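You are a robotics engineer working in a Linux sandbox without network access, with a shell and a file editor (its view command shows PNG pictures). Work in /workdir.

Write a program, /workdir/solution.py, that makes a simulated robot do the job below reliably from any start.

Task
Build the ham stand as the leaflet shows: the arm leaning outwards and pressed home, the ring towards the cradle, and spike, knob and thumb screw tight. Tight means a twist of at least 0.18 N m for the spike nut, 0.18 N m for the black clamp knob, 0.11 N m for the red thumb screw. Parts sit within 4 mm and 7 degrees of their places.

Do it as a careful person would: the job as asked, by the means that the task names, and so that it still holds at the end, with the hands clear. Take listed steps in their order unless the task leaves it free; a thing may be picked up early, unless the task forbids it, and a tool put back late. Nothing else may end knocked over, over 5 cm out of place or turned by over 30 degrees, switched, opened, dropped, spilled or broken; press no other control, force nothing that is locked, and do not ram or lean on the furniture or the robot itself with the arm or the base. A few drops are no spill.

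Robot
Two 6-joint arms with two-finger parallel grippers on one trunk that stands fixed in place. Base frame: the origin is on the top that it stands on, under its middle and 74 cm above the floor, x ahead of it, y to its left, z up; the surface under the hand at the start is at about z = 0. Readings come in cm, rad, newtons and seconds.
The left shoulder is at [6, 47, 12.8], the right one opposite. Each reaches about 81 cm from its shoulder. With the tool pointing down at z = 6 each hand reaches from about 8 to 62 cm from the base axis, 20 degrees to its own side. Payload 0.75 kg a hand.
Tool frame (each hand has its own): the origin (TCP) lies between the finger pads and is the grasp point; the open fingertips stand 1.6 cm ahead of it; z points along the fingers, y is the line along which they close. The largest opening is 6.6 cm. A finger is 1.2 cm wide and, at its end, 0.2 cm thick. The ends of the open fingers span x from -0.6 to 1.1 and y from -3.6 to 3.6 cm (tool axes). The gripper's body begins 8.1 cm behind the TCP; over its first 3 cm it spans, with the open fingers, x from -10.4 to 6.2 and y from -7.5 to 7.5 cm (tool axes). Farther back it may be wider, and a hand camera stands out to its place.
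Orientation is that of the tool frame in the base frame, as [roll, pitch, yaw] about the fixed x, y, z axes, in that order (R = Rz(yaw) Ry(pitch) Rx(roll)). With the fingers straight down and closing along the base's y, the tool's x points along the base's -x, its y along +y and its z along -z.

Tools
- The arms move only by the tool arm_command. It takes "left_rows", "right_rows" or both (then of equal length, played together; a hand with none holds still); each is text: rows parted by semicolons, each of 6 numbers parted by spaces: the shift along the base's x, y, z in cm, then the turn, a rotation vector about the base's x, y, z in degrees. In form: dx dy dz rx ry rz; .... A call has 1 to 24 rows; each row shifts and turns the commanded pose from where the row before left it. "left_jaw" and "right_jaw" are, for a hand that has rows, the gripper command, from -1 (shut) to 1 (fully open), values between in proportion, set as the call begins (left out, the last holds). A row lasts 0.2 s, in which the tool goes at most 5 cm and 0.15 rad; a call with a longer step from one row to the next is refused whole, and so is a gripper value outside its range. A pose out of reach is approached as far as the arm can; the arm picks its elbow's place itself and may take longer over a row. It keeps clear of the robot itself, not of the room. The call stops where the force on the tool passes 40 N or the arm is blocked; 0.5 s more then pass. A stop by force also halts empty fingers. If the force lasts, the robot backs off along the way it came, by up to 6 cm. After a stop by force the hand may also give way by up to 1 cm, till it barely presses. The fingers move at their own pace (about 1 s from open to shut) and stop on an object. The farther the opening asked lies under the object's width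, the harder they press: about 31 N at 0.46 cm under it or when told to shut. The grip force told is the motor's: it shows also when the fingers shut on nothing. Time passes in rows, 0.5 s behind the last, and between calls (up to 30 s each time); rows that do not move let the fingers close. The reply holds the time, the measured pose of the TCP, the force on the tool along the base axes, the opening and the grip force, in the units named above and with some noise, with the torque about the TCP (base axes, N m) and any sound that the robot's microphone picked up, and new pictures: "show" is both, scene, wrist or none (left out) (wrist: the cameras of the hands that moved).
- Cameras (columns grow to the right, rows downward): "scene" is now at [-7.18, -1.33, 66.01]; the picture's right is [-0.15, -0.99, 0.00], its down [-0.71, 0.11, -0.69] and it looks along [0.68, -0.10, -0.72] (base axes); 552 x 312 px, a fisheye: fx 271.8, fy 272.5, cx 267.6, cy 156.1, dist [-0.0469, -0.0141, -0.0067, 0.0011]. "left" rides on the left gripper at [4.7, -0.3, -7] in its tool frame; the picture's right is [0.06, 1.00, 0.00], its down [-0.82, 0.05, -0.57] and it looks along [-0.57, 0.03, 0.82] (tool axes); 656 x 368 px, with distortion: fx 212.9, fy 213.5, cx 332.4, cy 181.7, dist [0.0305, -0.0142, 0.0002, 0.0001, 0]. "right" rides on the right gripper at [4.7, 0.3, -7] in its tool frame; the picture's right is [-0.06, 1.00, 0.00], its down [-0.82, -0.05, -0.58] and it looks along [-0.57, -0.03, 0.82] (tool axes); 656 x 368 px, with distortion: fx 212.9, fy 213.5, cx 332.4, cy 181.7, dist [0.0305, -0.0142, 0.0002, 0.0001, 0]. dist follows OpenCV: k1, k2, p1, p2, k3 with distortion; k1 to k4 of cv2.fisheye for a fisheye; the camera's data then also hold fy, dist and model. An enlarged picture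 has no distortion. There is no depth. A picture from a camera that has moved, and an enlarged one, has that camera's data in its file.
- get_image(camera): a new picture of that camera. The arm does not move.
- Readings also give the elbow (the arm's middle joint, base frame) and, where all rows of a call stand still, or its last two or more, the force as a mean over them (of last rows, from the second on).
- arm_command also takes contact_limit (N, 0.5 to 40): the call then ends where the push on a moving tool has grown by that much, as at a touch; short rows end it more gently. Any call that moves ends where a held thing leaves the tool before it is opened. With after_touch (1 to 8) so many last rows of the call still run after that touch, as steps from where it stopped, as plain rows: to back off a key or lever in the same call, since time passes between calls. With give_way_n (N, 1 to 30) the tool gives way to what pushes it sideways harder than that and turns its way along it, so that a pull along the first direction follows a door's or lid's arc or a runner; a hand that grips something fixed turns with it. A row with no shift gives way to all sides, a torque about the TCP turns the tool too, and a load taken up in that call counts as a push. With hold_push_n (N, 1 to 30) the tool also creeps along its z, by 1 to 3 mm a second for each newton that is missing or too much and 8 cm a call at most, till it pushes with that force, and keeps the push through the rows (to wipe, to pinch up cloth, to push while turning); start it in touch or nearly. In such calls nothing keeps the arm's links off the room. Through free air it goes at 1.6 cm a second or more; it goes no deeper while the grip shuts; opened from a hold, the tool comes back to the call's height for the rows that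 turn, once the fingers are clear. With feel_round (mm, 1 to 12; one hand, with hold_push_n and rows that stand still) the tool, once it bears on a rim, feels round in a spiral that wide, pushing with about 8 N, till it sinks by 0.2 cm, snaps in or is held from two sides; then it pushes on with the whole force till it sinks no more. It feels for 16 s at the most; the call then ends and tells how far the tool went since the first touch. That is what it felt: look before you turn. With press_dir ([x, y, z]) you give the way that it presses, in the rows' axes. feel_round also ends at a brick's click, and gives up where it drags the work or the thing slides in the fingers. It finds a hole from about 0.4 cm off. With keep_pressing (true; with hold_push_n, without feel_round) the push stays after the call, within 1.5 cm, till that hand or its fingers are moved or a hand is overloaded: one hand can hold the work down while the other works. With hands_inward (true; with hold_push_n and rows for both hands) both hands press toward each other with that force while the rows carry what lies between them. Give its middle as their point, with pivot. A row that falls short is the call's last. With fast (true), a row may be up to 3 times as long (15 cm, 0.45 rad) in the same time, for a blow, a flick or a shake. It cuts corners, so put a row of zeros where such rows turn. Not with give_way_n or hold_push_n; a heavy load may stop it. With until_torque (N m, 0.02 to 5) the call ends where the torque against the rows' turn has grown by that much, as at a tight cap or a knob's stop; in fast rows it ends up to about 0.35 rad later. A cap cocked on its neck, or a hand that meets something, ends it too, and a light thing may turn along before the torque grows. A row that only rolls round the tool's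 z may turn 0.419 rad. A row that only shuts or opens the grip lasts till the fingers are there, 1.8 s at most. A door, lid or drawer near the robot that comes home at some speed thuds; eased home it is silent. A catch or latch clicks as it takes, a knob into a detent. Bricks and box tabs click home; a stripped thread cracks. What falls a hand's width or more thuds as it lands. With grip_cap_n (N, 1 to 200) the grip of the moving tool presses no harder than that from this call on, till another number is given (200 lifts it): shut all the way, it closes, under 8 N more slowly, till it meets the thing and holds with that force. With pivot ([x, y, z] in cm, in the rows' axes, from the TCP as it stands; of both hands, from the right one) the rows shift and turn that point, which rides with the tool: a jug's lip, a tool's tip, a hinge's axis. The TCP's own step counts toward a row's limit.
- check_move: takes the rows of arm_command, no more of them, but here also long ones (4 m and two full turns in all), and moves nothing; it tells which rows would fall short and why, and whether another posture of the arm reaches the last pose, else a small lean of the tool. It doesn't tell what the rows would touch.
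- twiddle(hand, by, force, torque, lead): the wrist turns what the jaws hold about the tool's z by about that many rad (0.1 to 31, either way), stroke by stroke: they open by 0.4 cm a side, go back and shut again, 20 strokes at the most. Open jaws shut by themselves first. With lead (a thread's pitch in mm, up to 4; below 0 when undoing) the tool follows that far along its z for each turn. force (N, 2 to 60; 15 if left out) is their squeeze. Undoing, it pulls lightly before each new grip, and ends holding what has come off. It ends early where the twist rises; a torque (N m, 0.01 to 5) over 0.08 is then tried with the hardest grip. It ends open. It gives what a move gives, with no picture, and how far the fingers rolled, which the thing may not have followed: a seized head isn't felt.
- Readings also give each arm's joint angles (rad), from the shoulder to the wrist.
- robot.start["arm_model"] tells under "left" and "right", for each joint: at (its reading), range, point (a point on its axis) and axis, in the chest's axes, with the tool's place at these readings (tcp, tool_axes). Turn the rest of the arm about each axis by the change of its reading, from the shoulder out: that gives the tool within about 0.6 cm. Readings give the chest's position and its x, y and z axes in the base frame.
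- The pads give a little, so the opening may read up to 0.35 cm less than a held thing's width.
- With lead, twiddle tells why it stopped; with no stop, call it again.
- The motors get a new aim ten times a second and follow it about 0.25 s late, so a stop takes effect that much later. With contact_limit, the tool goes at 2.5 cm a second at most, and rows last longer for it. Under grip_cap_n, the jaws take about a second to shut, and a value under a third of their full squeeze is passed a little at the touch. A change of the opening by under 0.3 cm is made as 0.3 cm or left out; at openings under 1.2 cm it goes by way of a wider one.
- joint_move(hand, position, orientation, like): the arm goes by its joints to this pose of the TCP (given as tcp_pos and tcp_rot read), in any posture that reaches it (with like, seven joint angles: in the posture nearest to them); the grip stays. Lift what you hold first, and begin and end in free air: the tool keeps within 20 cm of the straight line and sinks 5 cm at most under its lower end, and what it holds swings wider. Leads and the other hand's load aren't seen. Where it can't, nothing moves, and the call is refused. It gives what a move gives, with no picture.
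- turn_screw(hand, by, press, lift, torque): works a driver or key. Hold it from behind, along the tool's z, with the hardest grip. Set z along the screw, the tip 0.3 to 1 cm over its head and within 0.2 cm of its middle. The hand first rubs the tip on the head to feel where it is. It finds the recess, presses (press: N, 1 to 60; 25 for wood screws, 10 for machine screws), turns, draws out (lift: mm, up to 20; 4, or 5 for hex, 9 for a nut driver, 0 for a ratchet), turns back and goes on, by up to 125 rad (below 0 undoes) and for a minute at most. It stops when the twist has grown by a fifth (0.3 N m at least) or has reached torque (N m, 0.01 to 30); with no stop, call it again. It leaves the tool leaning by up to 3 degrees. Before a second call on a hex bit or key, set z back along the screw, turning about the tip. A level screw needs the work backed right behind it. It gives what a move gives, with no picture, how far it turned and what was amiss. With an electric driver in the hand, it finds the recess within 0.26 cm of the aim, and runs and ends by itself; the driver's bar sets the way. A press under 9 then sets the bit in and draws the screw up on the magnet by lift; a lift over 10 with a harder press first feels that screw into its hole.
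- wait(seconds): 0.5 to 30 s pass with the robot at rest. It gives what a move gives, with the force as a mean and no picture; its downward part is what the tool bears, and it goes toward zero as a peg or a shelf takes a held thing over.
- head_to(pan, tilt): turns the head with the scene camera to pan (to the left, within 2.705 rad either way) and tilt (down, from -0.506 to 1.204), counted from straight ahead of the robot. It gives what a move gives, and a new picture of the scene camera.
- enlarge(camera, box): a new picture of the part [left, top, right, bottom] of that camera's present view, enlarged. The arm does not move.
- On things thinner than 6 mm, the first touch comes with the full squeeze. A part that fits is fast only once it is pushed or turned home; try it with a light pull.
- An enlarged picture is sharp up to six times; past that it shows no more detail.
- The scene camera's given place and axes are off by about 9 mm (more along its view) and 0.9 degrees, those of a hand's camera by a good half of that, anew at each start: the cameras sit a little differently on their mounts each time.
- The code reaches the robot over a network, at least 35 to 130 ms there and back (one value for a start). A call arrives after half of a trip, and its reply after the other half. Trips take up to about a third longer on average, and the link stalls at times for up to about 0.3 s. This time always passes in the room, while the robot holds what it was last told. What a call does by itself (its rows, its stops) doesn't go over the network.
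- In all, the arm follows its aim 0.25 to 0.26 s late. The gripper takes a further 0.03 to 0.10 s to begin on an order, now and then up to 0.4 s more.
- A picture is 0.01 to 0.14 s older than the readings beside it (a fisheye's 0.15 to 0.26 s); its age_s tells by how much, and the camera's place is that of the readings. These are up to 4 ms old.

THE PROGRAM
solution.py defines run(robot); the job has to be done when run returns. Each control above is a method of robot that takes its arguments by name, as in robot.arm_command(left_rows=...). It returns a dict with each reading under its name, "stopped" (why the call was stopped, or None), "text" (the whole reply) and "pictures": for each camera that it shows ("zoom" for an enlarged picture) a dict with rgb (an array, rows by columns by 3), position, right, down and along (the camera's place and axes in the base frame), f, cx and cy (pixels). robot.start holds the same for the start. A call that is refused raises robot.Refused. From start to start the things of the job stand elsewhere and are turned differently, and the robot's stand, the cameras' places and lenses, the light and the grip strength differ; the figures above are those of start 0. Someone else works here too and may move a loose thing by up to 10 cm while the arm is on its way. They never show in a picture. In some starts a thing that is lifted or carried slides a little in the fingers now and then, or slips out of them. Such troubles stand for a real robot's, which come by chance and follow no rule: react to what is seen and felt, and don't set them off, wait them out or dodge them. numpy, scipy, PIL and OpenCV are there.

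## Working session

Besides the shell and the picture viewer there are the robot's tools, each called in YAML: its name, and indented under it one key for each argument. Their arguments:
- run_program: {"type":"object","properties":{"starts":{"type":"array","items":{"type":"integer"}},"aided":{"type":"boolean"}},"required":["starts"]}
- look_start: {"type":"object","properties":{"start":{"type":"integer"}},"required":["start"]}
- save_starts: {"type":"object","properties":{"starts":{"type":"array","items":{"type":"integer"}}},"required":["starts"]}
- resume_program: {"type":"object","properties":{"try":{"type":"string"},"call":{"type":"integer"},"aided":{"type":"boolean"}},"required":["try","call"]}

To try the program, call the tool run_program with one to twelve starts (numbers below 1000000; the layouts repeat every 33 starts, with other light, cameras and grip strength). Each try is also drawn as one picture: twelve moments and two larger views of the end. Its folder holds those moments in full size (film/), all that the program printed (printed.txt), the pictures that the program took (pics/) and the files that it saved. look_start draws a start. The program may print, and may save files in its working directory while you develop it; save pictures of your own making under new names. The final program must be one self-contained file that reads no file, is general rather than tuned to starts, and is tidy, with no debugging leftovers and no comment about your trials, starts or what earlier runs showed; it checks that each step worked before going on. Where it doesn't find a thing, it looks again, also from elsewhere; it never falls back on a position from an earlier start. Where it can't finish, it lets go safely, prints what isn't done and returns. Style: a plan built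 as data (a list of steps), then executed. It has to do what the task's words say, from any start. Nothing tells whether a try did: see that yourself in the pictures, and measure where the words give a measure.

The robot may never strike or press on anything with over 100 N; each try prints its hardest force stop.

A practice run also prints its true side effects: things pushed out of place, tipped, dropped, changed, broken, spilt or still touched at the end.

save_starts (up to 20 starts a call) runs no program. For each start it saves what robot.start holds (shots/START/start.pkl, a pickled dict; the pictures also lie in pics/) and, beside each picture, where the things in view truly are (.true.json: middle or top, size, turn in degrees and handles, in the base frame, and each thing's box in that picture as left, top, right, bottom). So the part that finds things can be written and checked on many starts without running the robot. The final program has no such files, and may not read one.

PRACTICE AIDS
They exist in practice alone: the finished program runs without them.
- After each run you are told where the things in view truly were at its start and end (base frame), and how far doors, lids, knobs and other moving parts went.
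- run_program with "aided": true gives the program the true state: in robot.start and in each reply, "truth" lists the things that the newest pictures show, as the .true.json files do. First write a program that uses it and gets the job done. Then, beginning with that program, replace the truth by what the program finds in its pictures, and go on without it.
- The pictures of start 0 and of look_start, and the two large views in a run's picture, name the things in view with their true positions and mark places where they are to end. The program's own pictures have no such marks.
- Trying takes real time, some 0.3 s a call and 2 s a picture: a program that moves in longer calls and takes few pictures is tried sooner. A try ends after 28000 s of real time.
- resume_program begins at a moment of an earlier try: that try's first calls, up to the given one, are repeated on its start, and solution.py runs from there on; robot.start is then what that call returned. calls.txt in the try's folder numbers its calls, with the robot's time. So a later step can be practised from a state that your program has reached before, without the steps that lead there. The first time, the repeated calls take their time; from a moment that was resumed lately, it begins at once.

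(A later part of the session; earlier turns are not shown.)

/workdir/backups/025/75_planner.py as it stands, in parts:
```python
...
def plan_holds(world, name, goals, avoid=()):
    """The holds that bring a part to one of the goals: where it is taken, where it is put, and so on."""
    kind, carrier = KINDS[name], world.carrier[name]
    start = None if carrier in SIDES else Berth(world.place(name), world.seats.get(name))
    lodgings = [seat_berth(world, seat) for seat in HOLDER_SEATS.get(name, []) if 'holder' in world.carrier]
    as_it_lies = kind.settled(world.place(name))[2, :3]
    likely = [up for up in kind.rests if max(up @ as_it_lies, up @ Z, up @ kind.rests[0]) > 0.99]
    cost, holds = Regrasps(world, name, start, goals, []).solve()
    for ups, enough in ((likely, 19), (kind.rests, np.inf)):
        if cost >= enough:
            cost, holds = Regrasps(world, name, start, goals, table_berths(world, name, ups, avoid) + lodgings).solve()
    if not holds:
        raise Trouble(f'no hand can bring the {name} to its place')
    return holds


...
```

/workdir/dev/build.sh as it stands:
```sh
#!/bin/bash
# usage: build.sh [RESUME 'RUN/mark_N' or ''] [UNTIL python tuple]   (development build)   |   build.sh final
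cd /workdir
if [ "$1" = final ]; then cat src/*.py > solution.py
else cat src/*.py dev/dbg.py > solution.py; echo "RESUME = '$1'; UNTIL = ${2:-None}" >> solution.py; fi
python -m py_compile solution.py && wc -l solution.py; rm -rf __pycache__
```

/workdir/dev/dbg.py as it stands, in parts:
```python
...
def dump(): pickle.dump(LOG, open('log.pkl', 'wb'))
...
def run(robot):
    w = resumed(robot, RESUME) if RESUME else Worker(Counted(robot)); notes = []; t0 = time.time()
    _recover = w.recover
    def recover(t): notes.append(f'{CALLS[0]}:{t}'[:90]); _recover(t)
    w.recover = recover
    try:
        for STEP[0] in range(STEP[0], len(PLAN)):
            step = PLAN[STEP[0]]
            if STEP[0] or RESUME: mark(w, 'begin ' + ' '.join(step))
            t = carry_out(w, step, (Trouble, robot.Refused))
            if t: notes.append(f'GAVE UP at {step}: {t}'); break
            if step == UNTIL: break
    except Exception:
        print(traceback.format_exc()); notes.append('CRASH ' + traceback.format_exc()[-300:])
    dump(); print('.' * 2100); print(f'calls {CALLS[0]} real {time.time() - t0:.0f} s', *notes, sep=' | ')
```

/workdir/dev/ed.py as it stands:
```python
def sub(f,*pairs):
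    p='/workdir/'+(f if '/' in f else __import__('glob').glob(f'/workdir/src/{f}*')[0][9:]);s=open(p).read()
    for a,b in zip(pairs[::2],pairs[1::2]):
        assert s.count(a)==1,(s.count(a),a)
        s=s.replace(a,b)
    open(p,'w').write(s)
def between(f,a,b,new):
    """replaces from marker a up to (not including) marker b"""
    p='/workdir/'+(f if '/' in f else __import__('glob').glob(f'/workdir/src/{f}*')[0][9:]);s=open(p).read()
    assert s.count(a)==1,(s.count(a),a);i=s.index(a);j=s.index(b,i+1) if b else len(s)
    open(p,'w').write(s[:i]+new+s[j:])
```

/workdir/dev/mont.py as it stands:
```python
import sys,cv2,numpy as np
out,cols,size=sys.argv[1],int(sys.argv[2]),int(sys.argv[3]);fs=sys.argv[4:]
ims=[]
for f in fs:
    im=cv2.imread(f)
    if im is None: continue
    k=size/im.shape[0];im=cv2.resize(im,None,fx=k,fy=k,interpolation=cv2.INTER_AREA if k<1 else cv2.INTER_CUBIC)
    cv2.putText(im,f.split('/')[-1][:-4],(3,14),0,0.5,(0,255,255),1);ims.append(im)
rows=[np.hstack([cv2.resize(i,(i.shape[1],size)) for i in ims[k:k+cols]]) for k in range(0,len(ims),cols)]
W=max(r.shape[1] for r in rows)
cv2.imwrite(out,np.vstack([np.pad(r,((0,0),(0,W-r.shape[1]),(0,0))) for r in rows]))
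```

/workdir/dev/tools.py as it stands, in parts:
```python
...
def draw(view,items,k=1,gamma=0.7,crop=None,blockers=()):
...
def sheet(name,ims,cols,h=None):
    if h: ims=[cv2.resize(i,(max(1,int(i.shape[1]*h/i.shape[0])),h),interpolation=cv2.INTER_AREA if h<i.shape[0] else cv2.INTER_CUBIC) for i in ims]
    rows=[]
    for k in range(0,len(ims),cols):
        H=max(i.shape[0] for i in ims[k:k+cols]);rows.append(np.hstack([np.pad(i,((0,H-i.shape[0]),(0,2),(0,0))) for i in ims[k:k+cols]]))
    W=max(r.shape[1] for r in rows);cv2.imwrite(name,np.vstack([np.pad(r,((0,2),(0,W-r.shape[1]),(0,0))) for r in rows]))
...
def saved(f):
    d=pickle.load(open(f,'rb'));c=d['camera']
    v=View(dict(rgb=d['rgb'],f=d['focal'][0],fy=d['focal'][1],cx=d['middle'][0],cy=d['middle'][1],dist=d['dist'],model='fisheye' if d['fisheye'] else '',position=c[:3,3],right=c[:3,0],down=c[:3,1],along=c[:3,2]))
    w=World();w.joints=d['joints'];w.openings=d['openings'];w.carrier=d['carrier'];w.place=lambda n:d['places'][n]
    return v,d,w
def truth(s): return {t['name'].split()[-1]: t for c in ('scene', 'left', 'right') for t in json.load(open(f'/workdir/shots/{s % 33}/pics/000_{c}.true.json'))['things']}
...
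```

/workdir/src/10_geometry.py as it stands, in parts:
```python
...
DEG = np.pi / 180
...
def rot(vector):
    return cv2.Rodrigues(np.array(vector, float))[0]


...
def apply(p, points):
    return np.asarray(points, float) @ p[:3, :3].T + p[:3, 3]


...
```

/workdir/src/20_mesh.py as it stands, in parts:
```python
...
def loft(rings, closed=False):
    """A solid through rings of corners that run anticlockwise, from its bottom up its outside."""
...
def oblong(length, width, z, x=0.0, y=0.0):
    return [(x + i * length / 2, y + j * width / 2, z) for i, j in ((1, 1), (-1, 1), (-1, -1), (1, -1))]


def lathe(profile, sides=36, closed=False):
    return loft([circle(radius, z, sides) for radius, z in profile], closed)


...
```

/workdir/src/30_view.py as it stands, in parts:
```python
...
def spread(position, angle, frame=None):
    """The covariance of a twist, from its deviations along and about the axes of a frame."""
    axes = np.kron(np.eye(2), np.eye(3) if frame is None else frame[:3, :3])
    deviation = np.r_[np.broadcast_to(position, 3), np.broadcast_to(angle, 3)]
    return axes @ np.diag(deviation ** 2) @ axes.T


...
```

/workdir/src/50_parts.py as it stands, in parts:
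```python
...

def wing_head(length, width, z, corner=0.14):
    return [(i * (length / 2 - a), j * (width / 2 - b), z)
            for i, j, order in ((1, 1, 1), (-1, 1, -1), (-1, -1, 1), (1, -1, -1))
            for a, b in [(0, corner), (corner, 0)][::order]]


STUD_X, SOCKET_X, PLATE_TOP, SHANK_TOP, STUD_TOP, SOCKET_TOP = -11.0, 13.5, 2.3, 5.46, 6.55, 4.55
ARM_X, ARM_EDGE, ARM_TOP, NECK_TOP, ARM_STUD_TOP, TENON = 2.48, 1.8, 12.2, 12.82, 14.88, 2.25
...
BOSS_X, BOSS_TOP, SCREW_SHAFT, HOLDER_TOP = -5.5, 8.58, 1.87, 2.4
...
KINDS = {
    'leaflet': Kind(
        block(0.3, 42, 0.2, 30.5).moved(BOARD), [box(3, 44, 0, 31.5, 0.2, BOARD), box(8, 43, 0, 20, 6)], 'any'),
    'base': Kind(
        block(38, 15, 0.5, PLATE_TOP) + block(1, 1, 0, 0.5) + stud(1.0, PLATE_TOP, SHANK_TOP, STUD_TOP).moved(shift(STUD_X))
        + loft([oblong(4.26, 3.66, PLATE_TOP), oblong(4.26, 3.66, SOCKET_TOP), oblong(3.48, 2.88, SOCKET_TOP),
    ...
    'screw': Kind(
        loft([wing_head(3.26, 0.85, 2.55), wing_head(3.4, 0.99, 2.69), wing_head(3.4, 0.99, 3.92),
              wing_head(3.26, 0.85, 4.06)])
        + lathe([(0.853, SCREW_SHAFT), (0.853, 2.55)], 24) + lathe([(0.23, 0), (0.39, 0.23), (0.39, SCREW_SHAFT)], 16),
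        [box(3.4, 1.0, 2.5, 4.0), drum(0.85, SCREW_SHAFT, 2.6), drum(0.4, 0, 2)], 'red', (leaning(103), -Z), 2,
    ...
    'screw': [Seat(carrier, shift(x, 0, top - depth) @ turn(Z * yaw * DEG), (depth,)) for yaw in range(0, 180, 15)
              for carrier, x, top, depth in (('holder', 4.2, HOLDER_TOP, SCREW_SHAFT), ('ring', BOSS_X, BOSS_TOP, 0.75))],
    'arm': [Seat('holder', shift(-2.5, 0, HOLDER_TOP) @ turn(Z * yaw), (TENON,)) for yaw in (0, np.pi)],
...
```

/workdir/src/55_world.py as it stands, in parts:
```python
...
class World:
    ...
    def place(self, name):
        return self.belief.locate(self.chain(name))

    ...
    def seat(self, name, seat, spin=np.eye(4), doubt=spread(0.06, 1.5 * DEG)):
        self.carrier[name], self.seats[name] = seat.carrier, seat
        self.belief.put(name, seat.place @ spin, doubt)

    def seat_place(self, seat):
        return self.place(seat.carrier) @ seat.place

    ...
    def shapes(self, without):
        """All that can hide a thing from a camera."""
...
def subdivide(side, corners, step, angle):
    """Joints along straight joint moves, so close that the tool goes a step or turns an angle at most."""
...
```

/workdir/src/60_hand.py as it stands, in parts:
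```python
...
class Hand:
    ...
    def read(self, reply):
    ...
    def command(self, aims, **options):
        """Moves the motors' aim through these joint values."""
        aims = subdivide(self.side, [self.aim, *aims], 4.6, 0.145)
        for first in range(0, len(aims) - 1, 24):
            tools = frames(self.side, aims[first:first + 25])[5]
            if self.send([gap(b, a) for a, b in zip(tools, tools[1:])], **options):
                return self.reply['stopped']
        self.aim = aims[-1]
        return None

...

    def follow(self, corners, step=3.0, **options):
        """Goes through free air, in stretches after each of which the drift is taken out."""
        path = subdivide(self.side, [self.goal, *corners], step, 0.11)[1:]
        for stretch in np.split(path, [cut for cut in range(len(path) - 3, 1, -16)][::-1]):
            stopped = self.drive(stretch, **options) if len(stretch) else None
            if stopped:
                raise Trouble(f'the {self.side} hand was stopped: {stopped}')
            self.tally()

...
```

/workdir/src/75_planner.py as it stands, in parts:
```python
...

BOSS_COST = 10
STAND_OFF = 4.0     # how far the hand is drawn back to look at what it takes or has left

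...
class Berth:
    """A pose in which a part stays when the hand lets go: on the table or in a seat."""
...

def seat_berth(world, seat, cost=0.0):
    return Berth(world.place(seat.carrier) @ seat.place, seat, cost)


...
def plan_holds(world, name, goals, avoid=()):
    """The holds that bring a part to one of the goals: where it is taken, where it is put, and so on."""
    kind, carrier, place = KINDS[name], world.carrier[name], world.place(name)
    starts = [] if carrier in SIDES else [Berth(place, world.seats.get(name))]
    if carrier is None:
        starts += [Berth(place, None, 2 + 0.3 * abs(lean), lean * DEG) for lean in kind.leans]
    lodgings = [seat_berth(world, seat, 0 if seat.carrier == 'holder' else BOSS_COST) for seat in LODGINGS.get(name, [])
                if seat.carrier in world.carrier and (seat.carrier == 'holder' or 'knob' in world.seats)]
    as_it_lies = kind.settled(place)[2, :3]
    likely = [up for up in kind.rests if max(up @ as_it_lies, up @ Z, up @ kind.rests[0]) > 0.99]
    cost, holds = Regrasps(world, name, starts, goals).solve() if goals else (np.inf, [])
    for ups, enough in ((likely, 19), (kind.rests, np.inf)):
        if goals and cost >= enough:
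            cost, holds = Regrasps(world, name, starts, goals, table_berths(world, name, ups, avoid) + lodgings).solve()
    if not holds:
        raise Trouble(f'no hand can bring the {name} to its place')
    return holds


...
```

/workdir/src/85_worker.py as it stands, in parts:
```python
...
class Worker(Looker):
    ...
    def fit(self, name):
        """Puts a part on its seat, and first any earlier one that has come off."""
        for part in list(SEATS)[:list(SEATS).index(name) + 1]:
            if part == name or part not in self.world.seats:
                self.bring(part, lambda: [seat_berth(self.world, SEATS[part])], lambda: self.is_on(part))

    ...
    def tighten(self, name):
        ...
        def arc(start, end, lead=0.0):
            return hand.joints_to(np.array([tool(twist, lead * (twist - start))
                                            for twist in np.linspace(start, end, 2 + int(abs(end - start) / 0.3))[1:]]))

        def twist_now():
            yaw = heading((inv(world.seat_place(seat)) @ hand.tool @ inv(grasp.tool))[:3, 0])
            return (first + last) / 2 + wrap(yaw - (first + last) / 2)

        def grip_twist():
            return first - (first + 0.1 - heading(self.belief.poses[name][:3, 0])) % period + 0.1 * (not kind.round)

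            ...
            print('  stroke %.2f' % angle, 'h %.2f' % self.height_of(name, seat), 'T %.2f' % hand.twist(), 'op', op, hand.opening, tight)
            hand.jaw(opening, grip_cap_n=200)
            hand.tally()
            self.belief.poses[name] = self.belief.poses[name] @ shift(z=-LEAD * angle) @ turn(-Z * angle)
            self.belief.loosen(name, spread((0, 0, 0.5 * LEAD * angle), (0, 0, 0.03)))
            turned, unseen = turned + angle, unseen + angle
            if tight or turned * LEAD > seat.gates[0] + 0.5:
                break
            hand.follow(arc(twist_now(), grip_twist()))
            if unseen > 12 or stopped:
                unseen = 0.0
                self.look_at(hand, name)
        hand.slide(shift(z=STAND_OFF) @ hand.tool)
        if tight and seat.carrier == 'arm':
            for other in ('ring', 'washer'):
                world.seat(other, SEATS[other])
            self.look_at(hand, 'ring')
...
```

```bash
cd /workdir; sed -i "s/print('.' \* 2100); //" dev/dbg.py; grep -v '^\.\.\.' runs/026_start8/printed.txt | cut -c1-130 | grep -v 'stroke 3.1\|inspect\|scene' | head -50; python dev/mont.py tmp/a.png 4 230 runs/026_start8/v0{82,83,84,85,86,87,88,89}.jpg
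```

```text
== mark 645: begin fit screw
screw plan r(r 26,-12 t67) r(r 26,-11 t 1) r(r 26,-11 t 1) 2s
   #82 right screw sup 0.64 surp 1.7 d [-0.02 -0.09  0.04] [ 2.2 -0.4  0.8]
   #82 right ring sup 0.68 surp 0.7 d [0.02 0.02 0.07] [ 0.1  0.1 -0.1]
   screw through gate 0.75 [-0.04  0.13  0.48] axis [ 0.  -0.5] yaw -179.9 F [3.2, 3.3, 7.4] op 3.28
   STOPPED stopped in row 3 (right hand): it sank and bears again, or is held from two sides; the commanded pose is now t
   screw felt [-0.11  0.24 -0.37] axis [-0.2 -1. ] yaw -179.8 F [-0.8, 2.7, 0.9] op 3.28
   screw down [-0.08  0.05 -0.28] axis [0.3 0.1] yaw -179.9 F [1.2, 1.2, -5.2] op 3.28
   #83 right screw sup 0.62 surp 3.7 d [-0.07  0.02 -0.34] [-1.7  0.3  1.7]
   #83 right screw WARY sup 0.62 surp 0.7 d [-0.07 -0.03 -0.34] [-2.1  0.4  2. ]
== mark 657: let_go screw
screw plan r(r 26,-10 t 2) r(r 26,-10 t 1) 0s
   #84 right screw sup 0.65 surp 3.8 d [ 0.02  0.09 -0.19] [ 2.4 -0.5 -3.7]
   #84 right screw WARY sup 0.66 surp 1.1 d [ 0.07  0.15 -0.13] [ 3.7 -1.2 -4.2]
   #85 right screw sup 0.55 surp 1.9 d [-0.04  0.04 -0.21] [-1.1 -0.3 -0.2]
   #86 right screw sup 0.51 surp 1.9 d [-0.04  0.   -0.3 ] [-2.6  0.6 -0.4]
   #86 right screw WARY sup 0.54 surp 1.0 d [-0.03  0.04 -0.44] [-3.1  1.2 -0.1]
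== mark 667: pick screw
screw plan r(r 26,-10 t 3) 0s
   #87 right screw sup 0.57 surp 1.5 d [-0.1  -0.02 -0.12] [-0.5  0.8 -0.3]
   #87 right ring sup 0.75 surp 1.6 d [-0.07 -0.01  0.02] [0.  0.2 0.7]
   #87 right knob sup 0.67 surp 1.4 d [-0.05 -0.07 -0.26] [0.6 0.2 0.1]
   #87 right washer sup 0.73 surp 1.8 d [-0.03  0.07  0.06] [3.  0.1 0. ]
   screw through gate 1.87 [0.07 0.02 1.35] axis [-0.1  0.1] yaw 44.8 F [9.9, 16.2, 10.3] op 3.28
   #88 right screw sup 0.61 surp 1.9 d [-0.02 -0.21 -0.15] [-1.9 -0.1 -1.7]
== mark 683: let_go screw
== mark 683: begin tighten screw
   #89 right screw sup 0.55 surp 2.6 d [ 0.04  0.13 -0.32] [ 1.3 -0.9  0.4]
   #89 right screw WARY sup 0.57 surp 1.0 d [ 0.07  0.13 -0.3 ] [ 1.4 -1.5  0.1]
   #90 right screw sup 0.54 surp 2.8 d [ 0.31  0.05 -0.18] [ 0.6 -0.6 -1.1]
   #90 right screw WARY sup 0.56 surp 1.7 d [ 0.29  0.13 -0.18] [ 2.1 -0.1  0.4]
   #91 right screw sup 0.57 surp 2.4 d [ 0.25  0.06 -0.12] [ 0.7 -0.4 -1.1]
   twists [0.   0.26 0.27]
   #92 right screw sup 0.55 surp 2.1 d [ 0.19 -0.16 -0.12] [-0.6 -0.2  0.5]
screw [ 0.02 -0.07 -0.07 -0.4  -0.16 73.91]
calls 798 real 378 s
```

View /workdir/tmp/a.png

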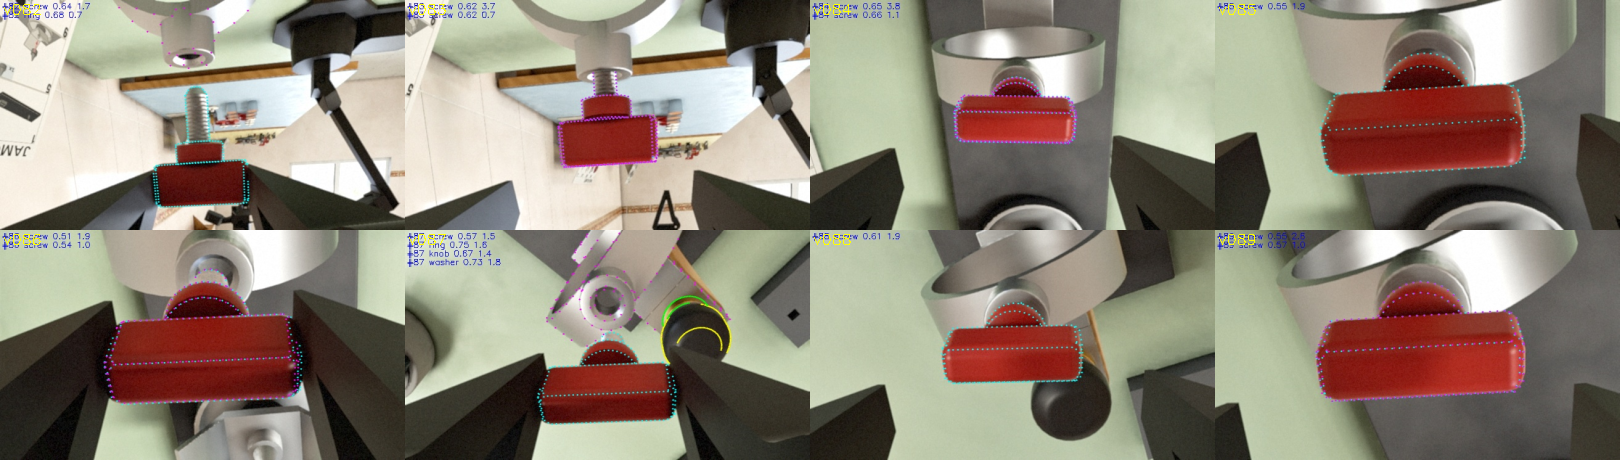

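```bash
cd /workdir && cat > dev/scale.py <<'E'
exec(open('/workdir/dev/tools.py').read())
# apparent scale of each part: free fit distance against the distance that the filter gave before the picture
for n in sys.argv[2:]:
    R=[]
    for f in sorted(glob.glob(f'/workdir/runs/{sys.argv[1]}/v*_{n}.pkl')):
        v,d,w=saved(f)
        if d['source']=='scene': continue
        k=KINDS[n];m=apply(d['prior'],k.shape.centre);dist=np.linalg.norm(m-v.eye)
        p,_,s=fit(k.shape,d['place'],spread(.5,3*DEG),[v],None,w.shapes(n),2.5)
        if s>.5: R.append(100*(np.linalg.norm(apply(p,k.shape.centre)-v.eye)/dist-1))
    print(n,'%.1f'%np.median(R),np.round(R,1))
E
python dev/scale.py '02[56]*' screw knob washer nut spacer cradle dish ring arm base; python - <<'E'
exec(open('/workdir/dev/tools.py').read())
for n,t in truth(8).items(): print(n,t['size'],np.ptp(KINDS[n].shape.points,axis=0).round(2),end='; ')
E
```

```text
screw 1.4 [ 2.6  1.7  1.  -1.5 -0.2  1.4  1.4  1.8 -0.7  1.8  3.3  3.3  2.8  1.  -1.9  0.7  0.9  2.   4.2  0.9  1.4  2.2  2.3  1.4  0.8]
knob 0.5 [ 0.2 -0.6 -0.6  3.   1.3  0.5  0.5  0.4  1.1  1.5  1.5]
washer -1.0 [-3.1 -2.6 -2.3 -1.3 -2.   1.8  0.7 -0.2  0.1 -2.6  0.6 -1.   0.2]
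nut -0.1 [-2.2  1.  -0.7 -0.5 -0.6  2.1  1.6  1.5  0.6 -0.4  0.5 -0.1  0.4 -0.1 -0.6 -0.5 -0.2 -0.4  0.6  0.  -0.9 -0.7 -0.   2.   1.1  8.8 -0.  -0.1 -0.7  0.5 -0.3 -0.  -0.5  0.1  0.4 -0.5 -0.3 -0.3]
spacer 0.2 [ 2.5  0.2  0.2  0.5  0.2  1.6  0.2 -0.6 -0.2  0.6 -0.3  1.3]
cradle 0.1 [ 1.5  0.1  0.1  0.1  0.4 -1.1  0.1 -0.3 -0.8  0.5  0.  -0.8]
dish -0.4 [-5.6 -0.4 -0.6 -0.1 -0.4 -0.2 -1.5 -0.1 -0.1  0.1 -1.7  0.7 -0.5 -0.4 -1.1]
ring -0.2 [ 2.   0.8  0.2 -0.2  0.7 -2.4  1.  -0.3 -0.5 -0.1 -0.3 -0.3 -1.6  1.6 -1.1 -1.7 -0.2 -0.1 -0.5  0. ]
arm -0.3 [-0.7 -0.1 -1.   1.3  1.8 -0.2 -0.9 -0.3 -2.6 -2.7 -0.3  0.1 -0.   4.1 -0.8 -1.5 -0.1 -2.8 -0.4]
base 0.1 [ 0.3 -0.2  1.9 -0.2  2.   1.  -0.   0.3  0.  -0.1  0.2  0.7  0.   0.1 -0.5  0.1  0.1  1.3 -1.7 -0.2  1.1 -0.1  3.4 -0.8 -0.8 -0.  -0.2  0.3 -0.9 -0.4  0.3  0.6  1.2]
base [38.0, 15.0, 6.5] [38.   15.    6.55]; dish [10.9, 10.9, 1.9] [10.9 10.9  1.9]; spacer [4.2, 4.2, 2.0] [4.2 4.2 2. ]; cradle [5.0, 12.4, 4.2] [ 5.   12.46  4.26]; ring [8.7, 7.0, 8.6] [8.7  7.   8.58]; washer [2.7, 2.7, 0.9] [2.7  2.7  0.87]; nut [2.6, 2.6, 4.0] [2.6  2.6  4.04]; arm [6.4, 3.4, 17.2] [ 6.38  3.4  17.13]; knob [3.4, 3.4, 2.8] [3.4  3.4  2.77]; screw [3.4, 1.7, 4.0] [3.4  1.71 4.06]; leaflet [42.0, 19.3, 26.5] [15.41 42.   26.39]; holder [12.0, 7.0, 2.4] [12.   7.   2.4]; 
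```

```bash
cd /workdir && cat > tmp/t.py <<'E'
exec(open('/workdir/dev/tools.py').read())
def rounded(length,width,bottom,top,radius):
    angles=np.linspace(0,np.pi/2,4)
    corners=[(x*(length/2-radius),y*(width/2-radius),angle+i*np.pi/2) for i,(x,y) in enumerate(((1,1),(-1,1),(-1,-1),(1,-1))) for angle in angles]
    levels=[(np.sin(a),bottom+radius*(1-np.cos(a))) for a in angles]+[(np.sin(a),top-radius*(1-np.cos(a))) for a in angles[::-1]]
    return loft([[(x+radius*max(out,.01)*np.cos(a),y+radius*max(out,.01)*np.sin(a),z) for x,y,a in corners] for out,z in levels])
def mk(L,W,z0,z1,r): return rounded(L,W,z0,z1,r)+lathe([(0.85, SCREW_SHAFT), (0.85, z0)], 24) + lathe([(0.23, 0), (0.39, 0.23), (0.39, SCREW_SHAFT)], 16)
V=[saved(f) for f in sorted(glob.glob('runs/02[56]*/v*_screw.pkl'))];V=[x for x in V if x[1]['source']!='scene'];B=[w.shapes('screw') for v,d,w in V]
def ev(sh):
    R=[]
    for (v,d,w),b in zip(V,B):
        dist=np.linalg.norm(apply(d['prior'],sh.centre)-v.eye);p,_,s=fit(sh,d['place'],spread(.5,3*DEG),[v],None,b,2.5);R.append((100*(np.linalg.norm(apply(p,sh.centre)-v.eye)/dist-1),s,p))
    return R
for par in (None,(3.4,1,2.55,4.04,.2),(3.4,1,2.55,4.04,.3),(3.36,.98,2.55,4.04,.2),(3.4,1.0,2.55,4.04,.14)):
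    sh=mk(*par) if par else KINDS['screw'].shape;R=ev(sh);a=np.array([r[:2] for r in R]);print(par,np.median(a,0),a.std(0),flush=True)
    if par==(3.4,1,2.55,4.04,.2): ims=[draw(V[i][0],[(sh,R[i][2])],1,.7,25,B[i]) for i in (1,4,8,10,14,18)]
sheet('tmp/a.png',ims,3,270)
E
python tmp/t.py
```

```text
None [1.436 0.591] [1.392 0.051]
(3.4, 1, 2.55, 4.04, 0.2) [1.436 0.735] [1.946 0.06 ]
(3.4, 1, 2.55, 4.04, 0.3) [-0.388  0.698] [1.862 0.078]
(3.36, 0.98, 2.55, 4.04, 0.2) [0.383 0.77 ] [1.475 0.078]
(3.4, 1.0, 2.55, 4.04, 0.14) [2.552 0.698] [2.079 0.058]
```

View /workdir/tmp/a.png

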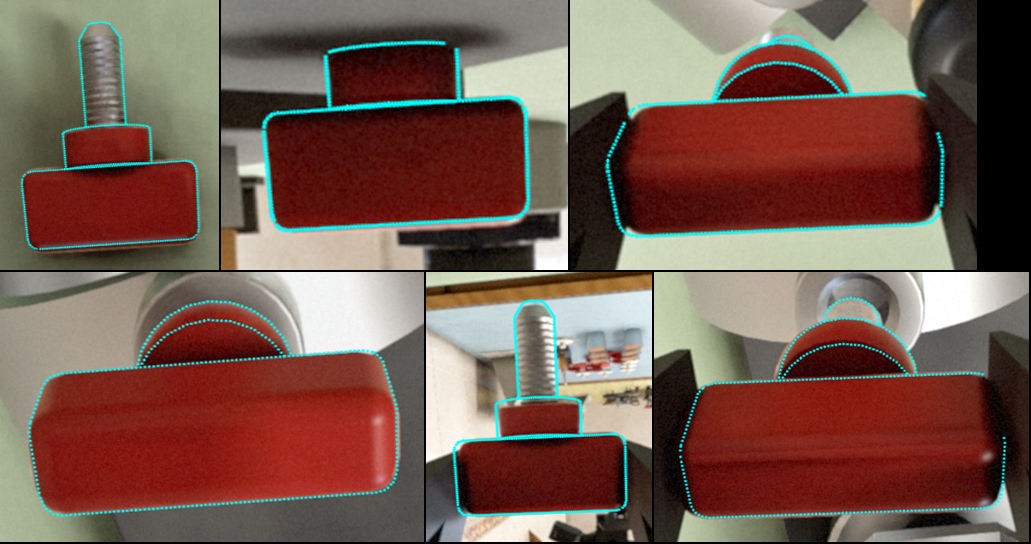

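```bash
cd /workdir && python - <<'E'
exec(open('/workdir/dev/ed.py').read())
between('50','def wing_head','STUD_X, SOCKET_X','''def rounded_block(length, width, bottom, top, radius):
    angles = np.linspace(0, np.pi / 2, 4)
    corners = [(corner, rot(Z * (angle + index * np.pi / 2)) @ X)
               for index, corner in enumerate(oblong(length - 2 * radius, width - 2 * radius, 0)) for angle in angles]
    levels = ([(angle, bottom + radius * (1 - np.cos(angle))) for angle in angles]
              + [(angle, top - radius * (1 - np.cos(angle))) for angle in angles[::-1]])
    return loft([[corner + radius * np.sin(angle + 0.01) * outwards + z * Z for corner, outwards in corners]
                 for angle, z in levels])


''')
sub('50','''        loft([wing_head(3.26, 0.85, 2.55), wing_head(3.4, 0.99, 2.69), wing_head(3.4, 0.99, 3.92),
              wing_head(3.26, 0.85, 4.06)])
        + lathe([(0.853, SCREW_SHAFT), (0.853, 2.55)], 24) +''','''        rounded_block(3.38, 0.99, 2.55, 4.04, 0.24) + lathe([(0.85, SCREW_SHAFT), (0.85, 2.55)], 24)
        +''',"BOSS_TOP, 0.75))]","BOSS_TOP, 1.05))]")
sub('75',"BOSS_COST = 10\n","","seat_berth(world, seat, 0 if seat.carrier == 'holder' else BOSS_COST)","seat_berth(world, seat)","def seat_berth(world, seat, cost=0.0):\n    return Berth(world.place(seat.carrier) @ seat.place, seat, cost)","def seat_berth(world, seat):\n    return Berth(world.seat_place(seat), seat)")
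sub('60',"aims = subdivide(self.side, [self.aim, *aims], 4.6, 0.145)","aims = subdivide(self.side, [self.aim, *aims], 4.6, 0.42 if options.get('fast') else 0.145)",
"""    def follow(self, corners, step=3.0, **options):""","""    def follow(self, corners, **options):""",
"path = subdivide(self.side, [self.goal, *corners], step, 0.11)[1:]","path = subdivide(self.side, [self.goal, *corners], 3.0, 0.35 if options.get('fast') else 0.12)[1:]")
sub('85',"2 + int(abs(end - start) / 0.3))","2 + int(abs(end - start) / 0.28))","hand.follow(arc(twist_now(), grip_twist()))","hand.follow(arc(twist_now(), grip_twist()), fast=True)")
sub('dev/dbg.py',"dump(); print(","dump(); print('.' * 2500); print(")
E
dev/build.sh
```

```text
2278 solution.py
```

run_program:
  starts: [0,2,3,6,9,10,12,16,17,21,22,32]

```text
start 0: the program ran to its end; ended at 122 s after 49 calls; force stops 0; side effects: none; picture: runs/027_start0/film.png
truly, at the start (base frame, cm): slate stand base middle [31.0, 0.0, 3.3], turned -90.0 degrees; steel drip dish middle [35.4, 31.3, 1.0], turned -131.0 degrees; black spacer middle [29.0, 43.5, 1.0], turned 88.0 degrees; steel ham cradle middle [5.4, 19.6, 2.1], turned -51.0 degrees; hoof ring middle [51.5, -40.6, 4.3], turned 94.0 degrees; thick brass washer middle [53.7, -15.0, 0.5], turned 120.0 degrees; spike nut middle [42.1, 44.1, 1.3], turned 69.0 degrees; wooden stand arm middle [21.5, -28.4, 1.7], turned 171.0 degrees; black clamp knob middle [36.4, -41.1, 1.4], turned 52.0 degrees; red thumb screw middle [10.0, -6.7, 0.9], turned 0.0 degrees; small parts holder middle [39.5, -30.0, 1.2], turned 180.0 degrees; leaflet middle [56.7, 10.4, 13.3], turned -86.0 degrees
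truly, at the end (base frame, cm): slate stand base middle [31.0, 0.0, 3.3], turned -90.0 degrees; steel drip dish middle [35.4, 31.3, 1.0], turned -131.0 degrees; black spacer middle [29.0, 43.5, 1.0], turned 88.0 degrees; steel ham cradle middle [5.4, 19.6, 2.1], turned -51.0 degrees; hoof ring middle [51.5, -40.6, 4.3], turned 94.0 degrees; thick brass washer middle [53.7, -15.0, 0.5], turned 120.0 degrees; spike nut middle [42.1, 44.1, 1.3], turned 69.0 degrees; wooden stand arm middle [21.5, -28.4, 1.7], turned 171.0 degrees; black clamp knob middle [36.4, -41.1, 1.4], turned 52.0 degrees; red thumb screw middle [10.0, -6.7, 0.9], turned 0.0 degrees; small parts holder middle [39.5, -30.0, 1.2], turned 180.0 degrees; leaflet middle [56.7, 10.4, 13.3], turned -86.0 degrees
...........................................................................................................................................................................................................................................................................................................................................................................................................................................................................................................................................................................................................................................................................................................................................................................................................................................................................................................................................................................................................................................................................................................................................................................................................................................................................................................................................................................................................................................................................................................................................................................................................................................................................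...............................................................................................................................................................................................................................................................................................................................................................................................................................................................................................................................................................
calls 49 real 340 s | 49:the base cannot be drawn within reach | 49:the base cannot be drawn within reach | 49:the base cannot be drawn within reach | 49:the base cannot be drawn within reach | 49:the base cannot be drawn within reach | 49:the base cannot be drawn within reach | GAVE UP at ('draw_base',): the base cannot be drawn within reach

start 2: the program ran to its end; ended at 1340 s after 844 calls; force stops 0; side effects: none; picture: runs/027_start2/film.png
truly, at the start (base frame, cm): slate stand base middle [34.6, 4.8, 3.3], turned 98.0 degrees; steel drip dish middle [49.5, 33.5, 1.0], turned 19.0 degrees; black spacer middle [36.5, 34.1, 1.0], turned 158.0 degrees; steel ham cradle middle [35.0, 50.5, 2.1], turned 44.0 degrees; hoof ring middle [30.5, -41.7, 4.3], turned -94.0 degrees; thick brass washer middle [13.3, -7.3, 0.5], turned 95.0 degrees; spike nut middle [7.0, 17.7, 1.3], turned -78.0 degrees; wooden stand arm middle [8.1, -22.7, 1.7], turned 20.0 degrees; black clamp knob middle [15.1, 0.9, 1.4], turned -120.0 degrees; red thumb screw middle [25.3, -25.7, 0.9], turned 13.0 degrees; small parts holder middle [39.5, -25.0, 1.2], turned 180.0 degrees; leaflet middle [58.6, 3.5, 13.3], turned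 -94.0 degrees
truly, at the end (base frame, cm): slate stand base middle [34.6, 4.8, 3.3], turned 98.0 degrees; steel drip dish middle [36.0, -6.0, 3.3], turned -77.0 degrees; black spacer middle [36.0, -6.1, 3.7], turned 72.0 degrees; steel ham cradle middle [36.1, -6.1, 6.8], turned -83.0 degrees; hoof ring middle [32.7, 18.2, 21.1], turned 95.0 degrees; thick brass washer middle [32.5, 20.7, 18.1], turned 45.0 degrees; spike nut middle [36.0, -6.1, 7.5], turned -164.0 degrees; wooden stand arm middle [32.6, 19.3, 10.9], turned 98.0 degrees; black clamp knob middle [32.4, 20.7, 19.9], turned -94.0 degrees; red thumb screw middle [33.0, 15.2, 25.6], turned -176.0 degrees; small parts holder middle [39.5, -25.0, 1.2], turned 180.0 degrees
.................................................................................................................................................................................................................................................................................................................................................................................................................................................................................................................................................................................................................................................................................................................................................................................................................................................................................................................................................................................................................................................................................................................................................................................................................................................................................................................................................................................................................................................................................................................................................................................................................................................................................................................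..................................................................................................................................................................................................................................................................................................................................................................................................................................................................................................................................................................................................................................................................................................................................................................................................................
calls 844 real 2128 s | 698:the screw does not go onto the ring

start 3: the program ran to its end; ended at 1665 s after 1086 calls; force stops 6, the hardest at 61 N; side effects: none; picture: runs/027_start3/film.png
truly, at the start (base frame, cm): slate stand base middle [43.6, -4.3, 3.3], turned 96.0 degrees; steel drip dish middle [46.5, 28.2, 1.0], turned 56.0 degrees; black spacer middle [19.1, 38.2, 1.0], turned 45.0 degrees; steel ham cradle middle [10.9, 13.2, 2.1], turned -113.0 degrees; hoof ring middle [21.2, -23.7, 4.3], turned -132.0 degrees; thick brass washer middle [27.3, -11.4, 0.5], turned 85.0 degrees; spike nut middle [22.4, 18.1, 1.3], turned -10.0 degrees; wooden stand arm middle [46.7, -45.4, 1.7], turned 106.0 degrees; black clamp knob middle [30.6, -4.0, 1.4], turned -171.0 degrees; red thumb screw middle [20.1, -47.2, 0.9], turned -78.0 degrees; small parts holder middle [44.5, -35.0, 1.2], turned -180.0 degrees; leaflet middle [66.5, -1.8, 13.3], turned -92.0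 degrees
truly, at the end (base frame, cm): slate stand base middle [36.6, 14.5, 3.3], turned 96.0 degrees; steel drip dish middle [37.5, 3.5, 3.3], turned 30.0 degrees; black spacer middle [37.6, 3.4, 3.7], turned 81.0 degrees; steel ham cradle middle [37.6, 3.5, 6.8], turned -80.0 degrees; hoof ring middle [35.2, 27.8, 21.1], turned 95.0 degrees; thick brass washer middle [35.0, 30.4, 18.1], turned 21.0 degrees; spike nut middle [37.6, 3.5, 7.5], turned 88.0 degrees; wooden stand arm middle [35.1, 29.0, 10.9], turned 96.0 degrees; black clamp knob middle [35.0, 30.4, 19.9], turned -134.0 degrees; red thumb screw middle [35.5, 24.9, 25.6], turned -140.0 degrees; small parts holder middle [44.5, -35.0, 1.2], turned -180.0 degrees
...........................................................................................................................................................................................................................................................................................................................................................................................................................................................................................................................................................................................................................................................................................................................................................................................................................................................................................................................................................................................................................................................................................................................................................................................................................................................................................................................................................................................................................................................................................................................................................................................................................................................................................................................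.................................................................................................................................................................................................................................................................................................................................................................................................................................................................................................................................................................................
calls 1086 real 2415 s | 186:the base does not come within reach | 347:the nut does not go onto the base | 353:the nut does not go onto the base | 367:the left hand was stopped: stopped in row 3 (left hand): the force on the tool passed  | 638:the knob is not where it should be

start 6: the program ran to its end; ended at 1287 s after 796 calls; force stops 1, the hardest at 45 N; side effects: none; picture: runs/027_start6/film.png
truly, at the start (base frame, cm): slate stand base middle [26.8, 8.1, 3.3], turned 93.0 degrees; steel drip dish middle [49.6, 20.6, 1.0], turned 27.0 degrees; black spacer middle [42.6, 1.5, 1.0], turned -73.0 degrees; steel ham cradle middle [23.5, 39.1, 2.1], turned 52.0 degrees; hoof ring middle [24.6, -20.8, 4.3], turned -72.0 degrees; thick brass washer middle [22.3, -42.6, 0.5], turned 27.0 degrees; spike nut middle [52.7, 32.7, 1.3], turned -96.0 degrees; wooden stand arm middle [42.8, -24.2, 1.7], turned 101.0 degrees; black clamp knob middle [25.9, -32.0, 1.4], turned 85.0 degrees; red thumb screw middle [33.4, -41.7, 0.9], turned 163.0 degrees; small parts holder middle [44.5, -35.0, 1.2], turned 180.0 degrees; leaflet middle [65.8, -12.9, 13.3], turned -88.0 degrees
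truly, at the end (base frame, cm): slate stand base middle [25.9, 7.7, 3.3], turned 96.0 degrees; steel drip dish middle [27.1, -3.2, 3.3], turned -5.0 degrees; black spacer middle [27.2, -3.2, 3.7], turned -94.0 degrees; steel ham cradle middle [27.2, -3.3, 6.8], turned 100.0 degrees; hoof ring middle [24.4, 20.8, 21.1], turned 95.0 degrees; spike nut middle [27.2, -3.3, 7.5], turned 121.0 degrees; wooden stand arm middle [24.3, 22.2, 10.9], turned 96.0 degrees; red thumb screw middle [33.4, -41.7, 0.9], turned 163.0 degrees; small parts holder middle [44.5, -35.0, 1.2], turned 180.0 degrees
.......................................................................................................................................................................................................................................................................................................................................................................................................................................................................................................................................................................................................................................................................................................................................................................................................................................................................................................................................................................................................................................................................................................................................................................................................................................................................................................................................................................................................................................................................................................................................................................................................................................................................................................................................................................................................................................................................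..........................................................................................................................................................................................................
calls 796 real 1953 s | 283:the left hand was stopped: stopped in row 4 (left hand): the force on the tool passed  | 694:the left hand was stopped: stopped in row 5 (left hand): the arm was blocked (hand on  | 697:the knob is not where it should be | 777:the knob is nowhere to be seen | 796:no hand can bring the knob to its place | 796:no hand can bring the knob to its place | 796:no hand can bring the knob to its place | GAVE UP at ('tighten', 'knob'): no hand can bring the knob to its place

start 9: the program ran to its end; ended at 1431 s after 871 calls; force stops 0; side effects: none; picture: runs/027_start9/film.png
truly, at the start (base frame, cm): slate stand base middle [34.1, 6.9, 3.3], turned -91.0 degrees; steel drip dish middle [16.0, 8.9, 1.0], turned -90.0 degrees; black spacer middle [10.7, 19.5, 1.0], turned -162.0 degrees; steel ham cradle middle [18.6, 33.9, 2.1], turned 96.0 degrees; hoof ring middle [15.7, -16.9, 4.3], turned 54.0 degrees; thick brass washer middle [56.7, -14.7, 0.5], turned 32.0 degrees; spike nut middle [31.7, 55.5, 1.3], turned 58.0 degrees; wooden stand arm middle [38.8, -38.1, 1.7], turned 123.0 degrees; black clamp knob middle [26.0, -35.9, 1.4], turned -24.0 degrees; red thumb screw middle [10.7, -28.9, 0.9], turned 136.0 degrees; small parts holder middle [39.5, -25.0, 1.2], turned 180.0 degrees; leaflet middle [56.3, 16.3, 13.3], turned -85.0 degrees
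truly, at the end (base frame, cm): slate stand base middle [27.3, 1.1, 3.3], turned -106.0 degrees; steel drip dish middle [30.4, 11.7, 3.3], turned -50.0 degrees; black spacer middle [30.5, 11.7, 3.7], turned -144.0 degrees; steel ham cradle middle [30.5, 11.7, 6.8], turned 74.0 degrees; hoof ring middle [23.6, -11.8, 21.1], turned -109.0 degrees; thick brass washer middle [22.7, -14.2, 18.1], turned -7.0 degrees; spike nut middle [30.5, 11.7, 7.5], turned -141.0 degrees; wooden stand arm middle [23.2, -12.9, 10.9], turned -107.0 degrees; black clamp knob middle [22.8, -14.2, 19.9], turned 55.0 degrees; red thumb screw middle [24.5, -9.0, 25.6], turned -35.0 degrees; small parts holder middle [39.5, -25.0, 1.2], turned 180.0 degrees
.......................................................................................................................................................................................................................................................................................................................................................................................................................................................................................................................................................................................................................................................................................................................................................................................................................................................................................................................................................................................................................................................................................................................................................................................................................................................................................................................................................................................................................................................................................................................................................................................................................................................................................................................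......................................................................................................................................................................................................................................................................................................................................................................................................................................................................................................................................................................................................................................................................................................................................................................................................................................................
calls 871 real 2419 s

start 10: the program ran to its end; ended at 990 s after 571 calls; force stops 2, the hardest at 45 N; side effects: ham arm is still touched; picture: runs/027_start10/film.png
truly, at the start (base frame, cm): slate stand base middle [25.6, 5.3, 3.3], turned 143.0 degrees; steel drip dish middle [43.6, 41.5, 1.0], turned -8.0 degrees; black spacer middle [29.6, 47.2, 1.0], turned -96.0 degrees; steel ham cradle middle [22.2, 33.1, 2.1], turned 178.0 degrees; hoof ring middle [21.5, -20.8, 4.3], turned -50.0 degrees; thick brass washer middle [47.8, -41.0, 0.5], turned 114.0 degrees; spike nut middle [31.3, 34.5, 1.3], turned -24.0 degrees; wooden stand arm middle [20.2, -37.8, 1.7], turned 5.0 degrees; black clamp knob middle [42.0, -34.3, 1.4], turned 152.0 degrees; red thumb screw middle [31.3, -15.4, 0.9], turned -179.0 degrees; small parts holder middle [44.5, -25.0, 1.2], turned 180.0 degrees; leaflet middle [60.9, 4.1, 13.3],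 turned -84.0 degrees
truly, at the end (base frame, cm): slate stand base middle [25.6, 5.3, 3.3], turned 143.0 degrees; steel drip dish middle [34.3, -1.2, 3.3], turned -75.0 degrees; black spacer middle [34.4, -1.3, 3.7], turned -180.0 degrees; steel ham cradle middle [34.4, -1.2, 6.8], turned -38.0 degrees; hoof ring middle [21.5, -20.8, 4.3], turned -50.0 degrees; thick brass washer middle [47.8, -41.0, 0.5], turned 114.0 degrees; spike nut middle [34.4, -1.3, 7.5], turned 96.0 degrees; wooden stand arm middle [7.7, 16.9, 3.9], turned -129.0 degrees; black clamp knob middle [42.0, -34.3, 1.4], turned 152.0 degrees; red thumb screw middle [31.3, -15.4, 0.9], turned -179.0 degrees; small parts holder middle [44.6, -24.9, 1.2], turned 178.0 degrees
.......................................................................................................................................................................................................................................................................................................................................................................................................................................................................................................................................................................................................................................................................................................................................................................................................................................................................................................................................................................................................................................................................................................................................................................................................................................................................................................................................................................................................................................................................................................................................................................................................................................................................................................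...............................................................................................................................................................................................................................................................................................................................................
calls 571 real 1291 s | 358:the arm is not where it should be | 363:the arm is not where it should be | 391:the arm is not where it should be | 477:the arm is nowhere to be seen | 548:the arm is nowhere to be seen | 570:the left hand was stopped: stopped in row 3 (left hand): the force on the tool passed  | GAVE UP at ('press', 'arm'): the left hand was stopped: stopped in row 1 (left hand): the force on the tool passed its limit at 45 N (the readings are from after the stop); the commanded pose is now the measured one

start 12: the program ran to its end; ended at 868 s after 557 calls; force stops 0; side effects: ham washer is still touched; picture: runs/027_start12/film.png
truly, at the start (base frame, cm): slate stand base middle [26.7, 0.6, 3.3], turned 32.0 degrees; steel drip dish middle [28.0, 48.2, 1.0], turned 125.0 degrees; black spacer middle [28.8, 21.2, 1.0], turned 106.0 degrees; steel ham cradle middle [12.4, 28.0, 2.1], turned -179.0 degrees; hoof ring middle [37.6, -44.4, 4.3], turned -130.0 degrees; thick brass washer middle [27.7, -29.1, 0.5], turned -112.0 degrees; spike nut middle [41.2, 22.4, 1.3], turned -145.0 degrees; wooden stand arm middle [46.9, -20.8, 1.7], turned -121.0 degrees; black clamp knob middle [36.0, -22.7, 1.4], turned 77.0 degrees; red thumb screw middle [15.5, -33.5, 0.9], turned 61.0 degrees; small parts holder middle [44.5, -30.0, 1.2], turned 180.0 degrees; leaflet middle [65.2, 6.6, 13.3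], turned -88.0 degrees
truly, at the end (base frame, cm): slate stand base middle [25.0, 8.6, 3.3], turned 50.0 degrees; steel drip dish middle [17.8, 0.3, 3.3], turned 37.0 degrees; steel ham cradle middle [17.9, 0.3, 6.8], turned -130.0 degrees; hoof ring middle [32.6, 17.7, 20.4], turned 50.0 degrees; thick brass washer middle [27.5, -28.9, 1.9], turned -113.0 degrees; spike nut middle [17.9, 0.2, 7.5], turned 126.0 degrees; wooden stand arm middle [34.4, 19.8, 10.9], turned 50.0 degrees; black clamp knob middle [36.0, -22.7, 1.4], turned 77.0 degrees; red thumb screw middle [15.5, -33.5, 0.9], turned 61.0 degrees; small parts holder middle [44.5, -30.0, 1.2], turned 180.0 degrees
.........................................................................................................................................................................................................................................................................................................................................................................................................................................................................................................................................................................................................................................................................................................................................................................................................................................................................................................................................................................................................................................................................................................................................................................................................................................................................................................................................................................................................................................................................................................................................................................................................................................................................................................................................................................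..........................................................................................................................................................................................................................................................................................................................................................................................................................
calls 557 real 1298 s | 557:no hand can bring the washer to its place | 557:no hand can bring the washer to its place | 557:no hand can bring the washer to its place | 557:no hand can bring the washer to its place | 557:no hand can bring the washer to its place | 557:no hand can bring the washer to its place | GAVE UP at ('fit', 'washer'): no hand can bring the washer to its place

start 16: the program ran to its end; ended at 1535 s after 965 calls; force stops 0; side effects: none; picture: runs/027_start16/film.png
truly, at the start (base frame, cm): slate stand base middle [24.1, 7.4, 3.3], turned 78.0 degrees; steel drip dish middle [56.2, 34.2, 1.0], turned -32.0 degrees; black spacer middle [47.5, 12.7, 1.0], turned 176.0 degrees; steel ham cradle middle [55.0, 50.3, 2.1], turned 9.0 degrees; hoof ring middle [22.6, -20.7, 4.3], turned 97.0 degrees; thick brass washer middle [23.5, -36.6, 0.5], turned -142.0 degrees; spike nut middle [42.9, 38.3, 1.3], turned -133.0 degrees; wooden stand arm middle [40.7, -18.8, 1.7], turned 93.0 degrees; black clamp knob middle [41.7, 1.1, 1.4], turned -120.0 degrees; red thumb screw middle [45.9, -5.6, 0.9], turned 177.0 degrees; small parts holder middle [44.5, -25.0, 1.2], turned 180.0 degrees; leaflet middle [64.8, -1.2, 13.3], turned -97.0 degrees
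truly, at the end (base frame, cm): slate stand base middle [24.1, 7.4, 3.3], turned 78.0 degrees; steel drip dish middle [21.9, -3.3, 3.3], turned -85.0 degrees; black spacer middle [21.9, -3.3, 3.7], turned 108.0 degrees; steel ham cradle middle [21.9, -3.4, 6.8], turned 78.0 degrees; hoof ring middle [1.5, 29.8, 2.9], turned -104.0 degrees; thick brass washer middle [3.9, 26.7, 2.1], turned 75.0 degrees; spike nut middle [21.8, -3.4, 7.5], turned 94.0 degrees; wooden stand arm middle [11.1, 26.4, 2.2], turned -104.0 degrees; black clamp knob middle [2.1, 27.2, 2.2], turned 77.0 degrees; red thumb screw middle [-2.9, 33.8, 3.8], turned 71.0 degrees
.............................................................................................................................................................................................................................................................................................................................................................................................................................................................................................................................................................................................................................................................................................................................................................................................................................................................................................................................................................................................................................................................................................................................................................................................................................................................................................................................................................................................................................................................................................................................................................................................................................................................................................................................................................................................................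....................................................................................................................................................................................................................................................................................................................................................................................
calls 965 real 2332 s | 191:the nut is not where it should be | 898:the screw is not where it should be | 915:the screw is not where it should be | 924:the screw is not where it should be | 931:the screw is not where it should be | 939:the screw is not where it should be | 962:the screw is not where it should be | GAVE UP at ('fit', 'screw'): no hand can bring the screw to its place

start 17: the program ran to its end; ended at 1091 s after 644 calls; force stops 2, the hardest at 40 N; side effects: ham knob is still touched; picture: runs/027_start17/film.png
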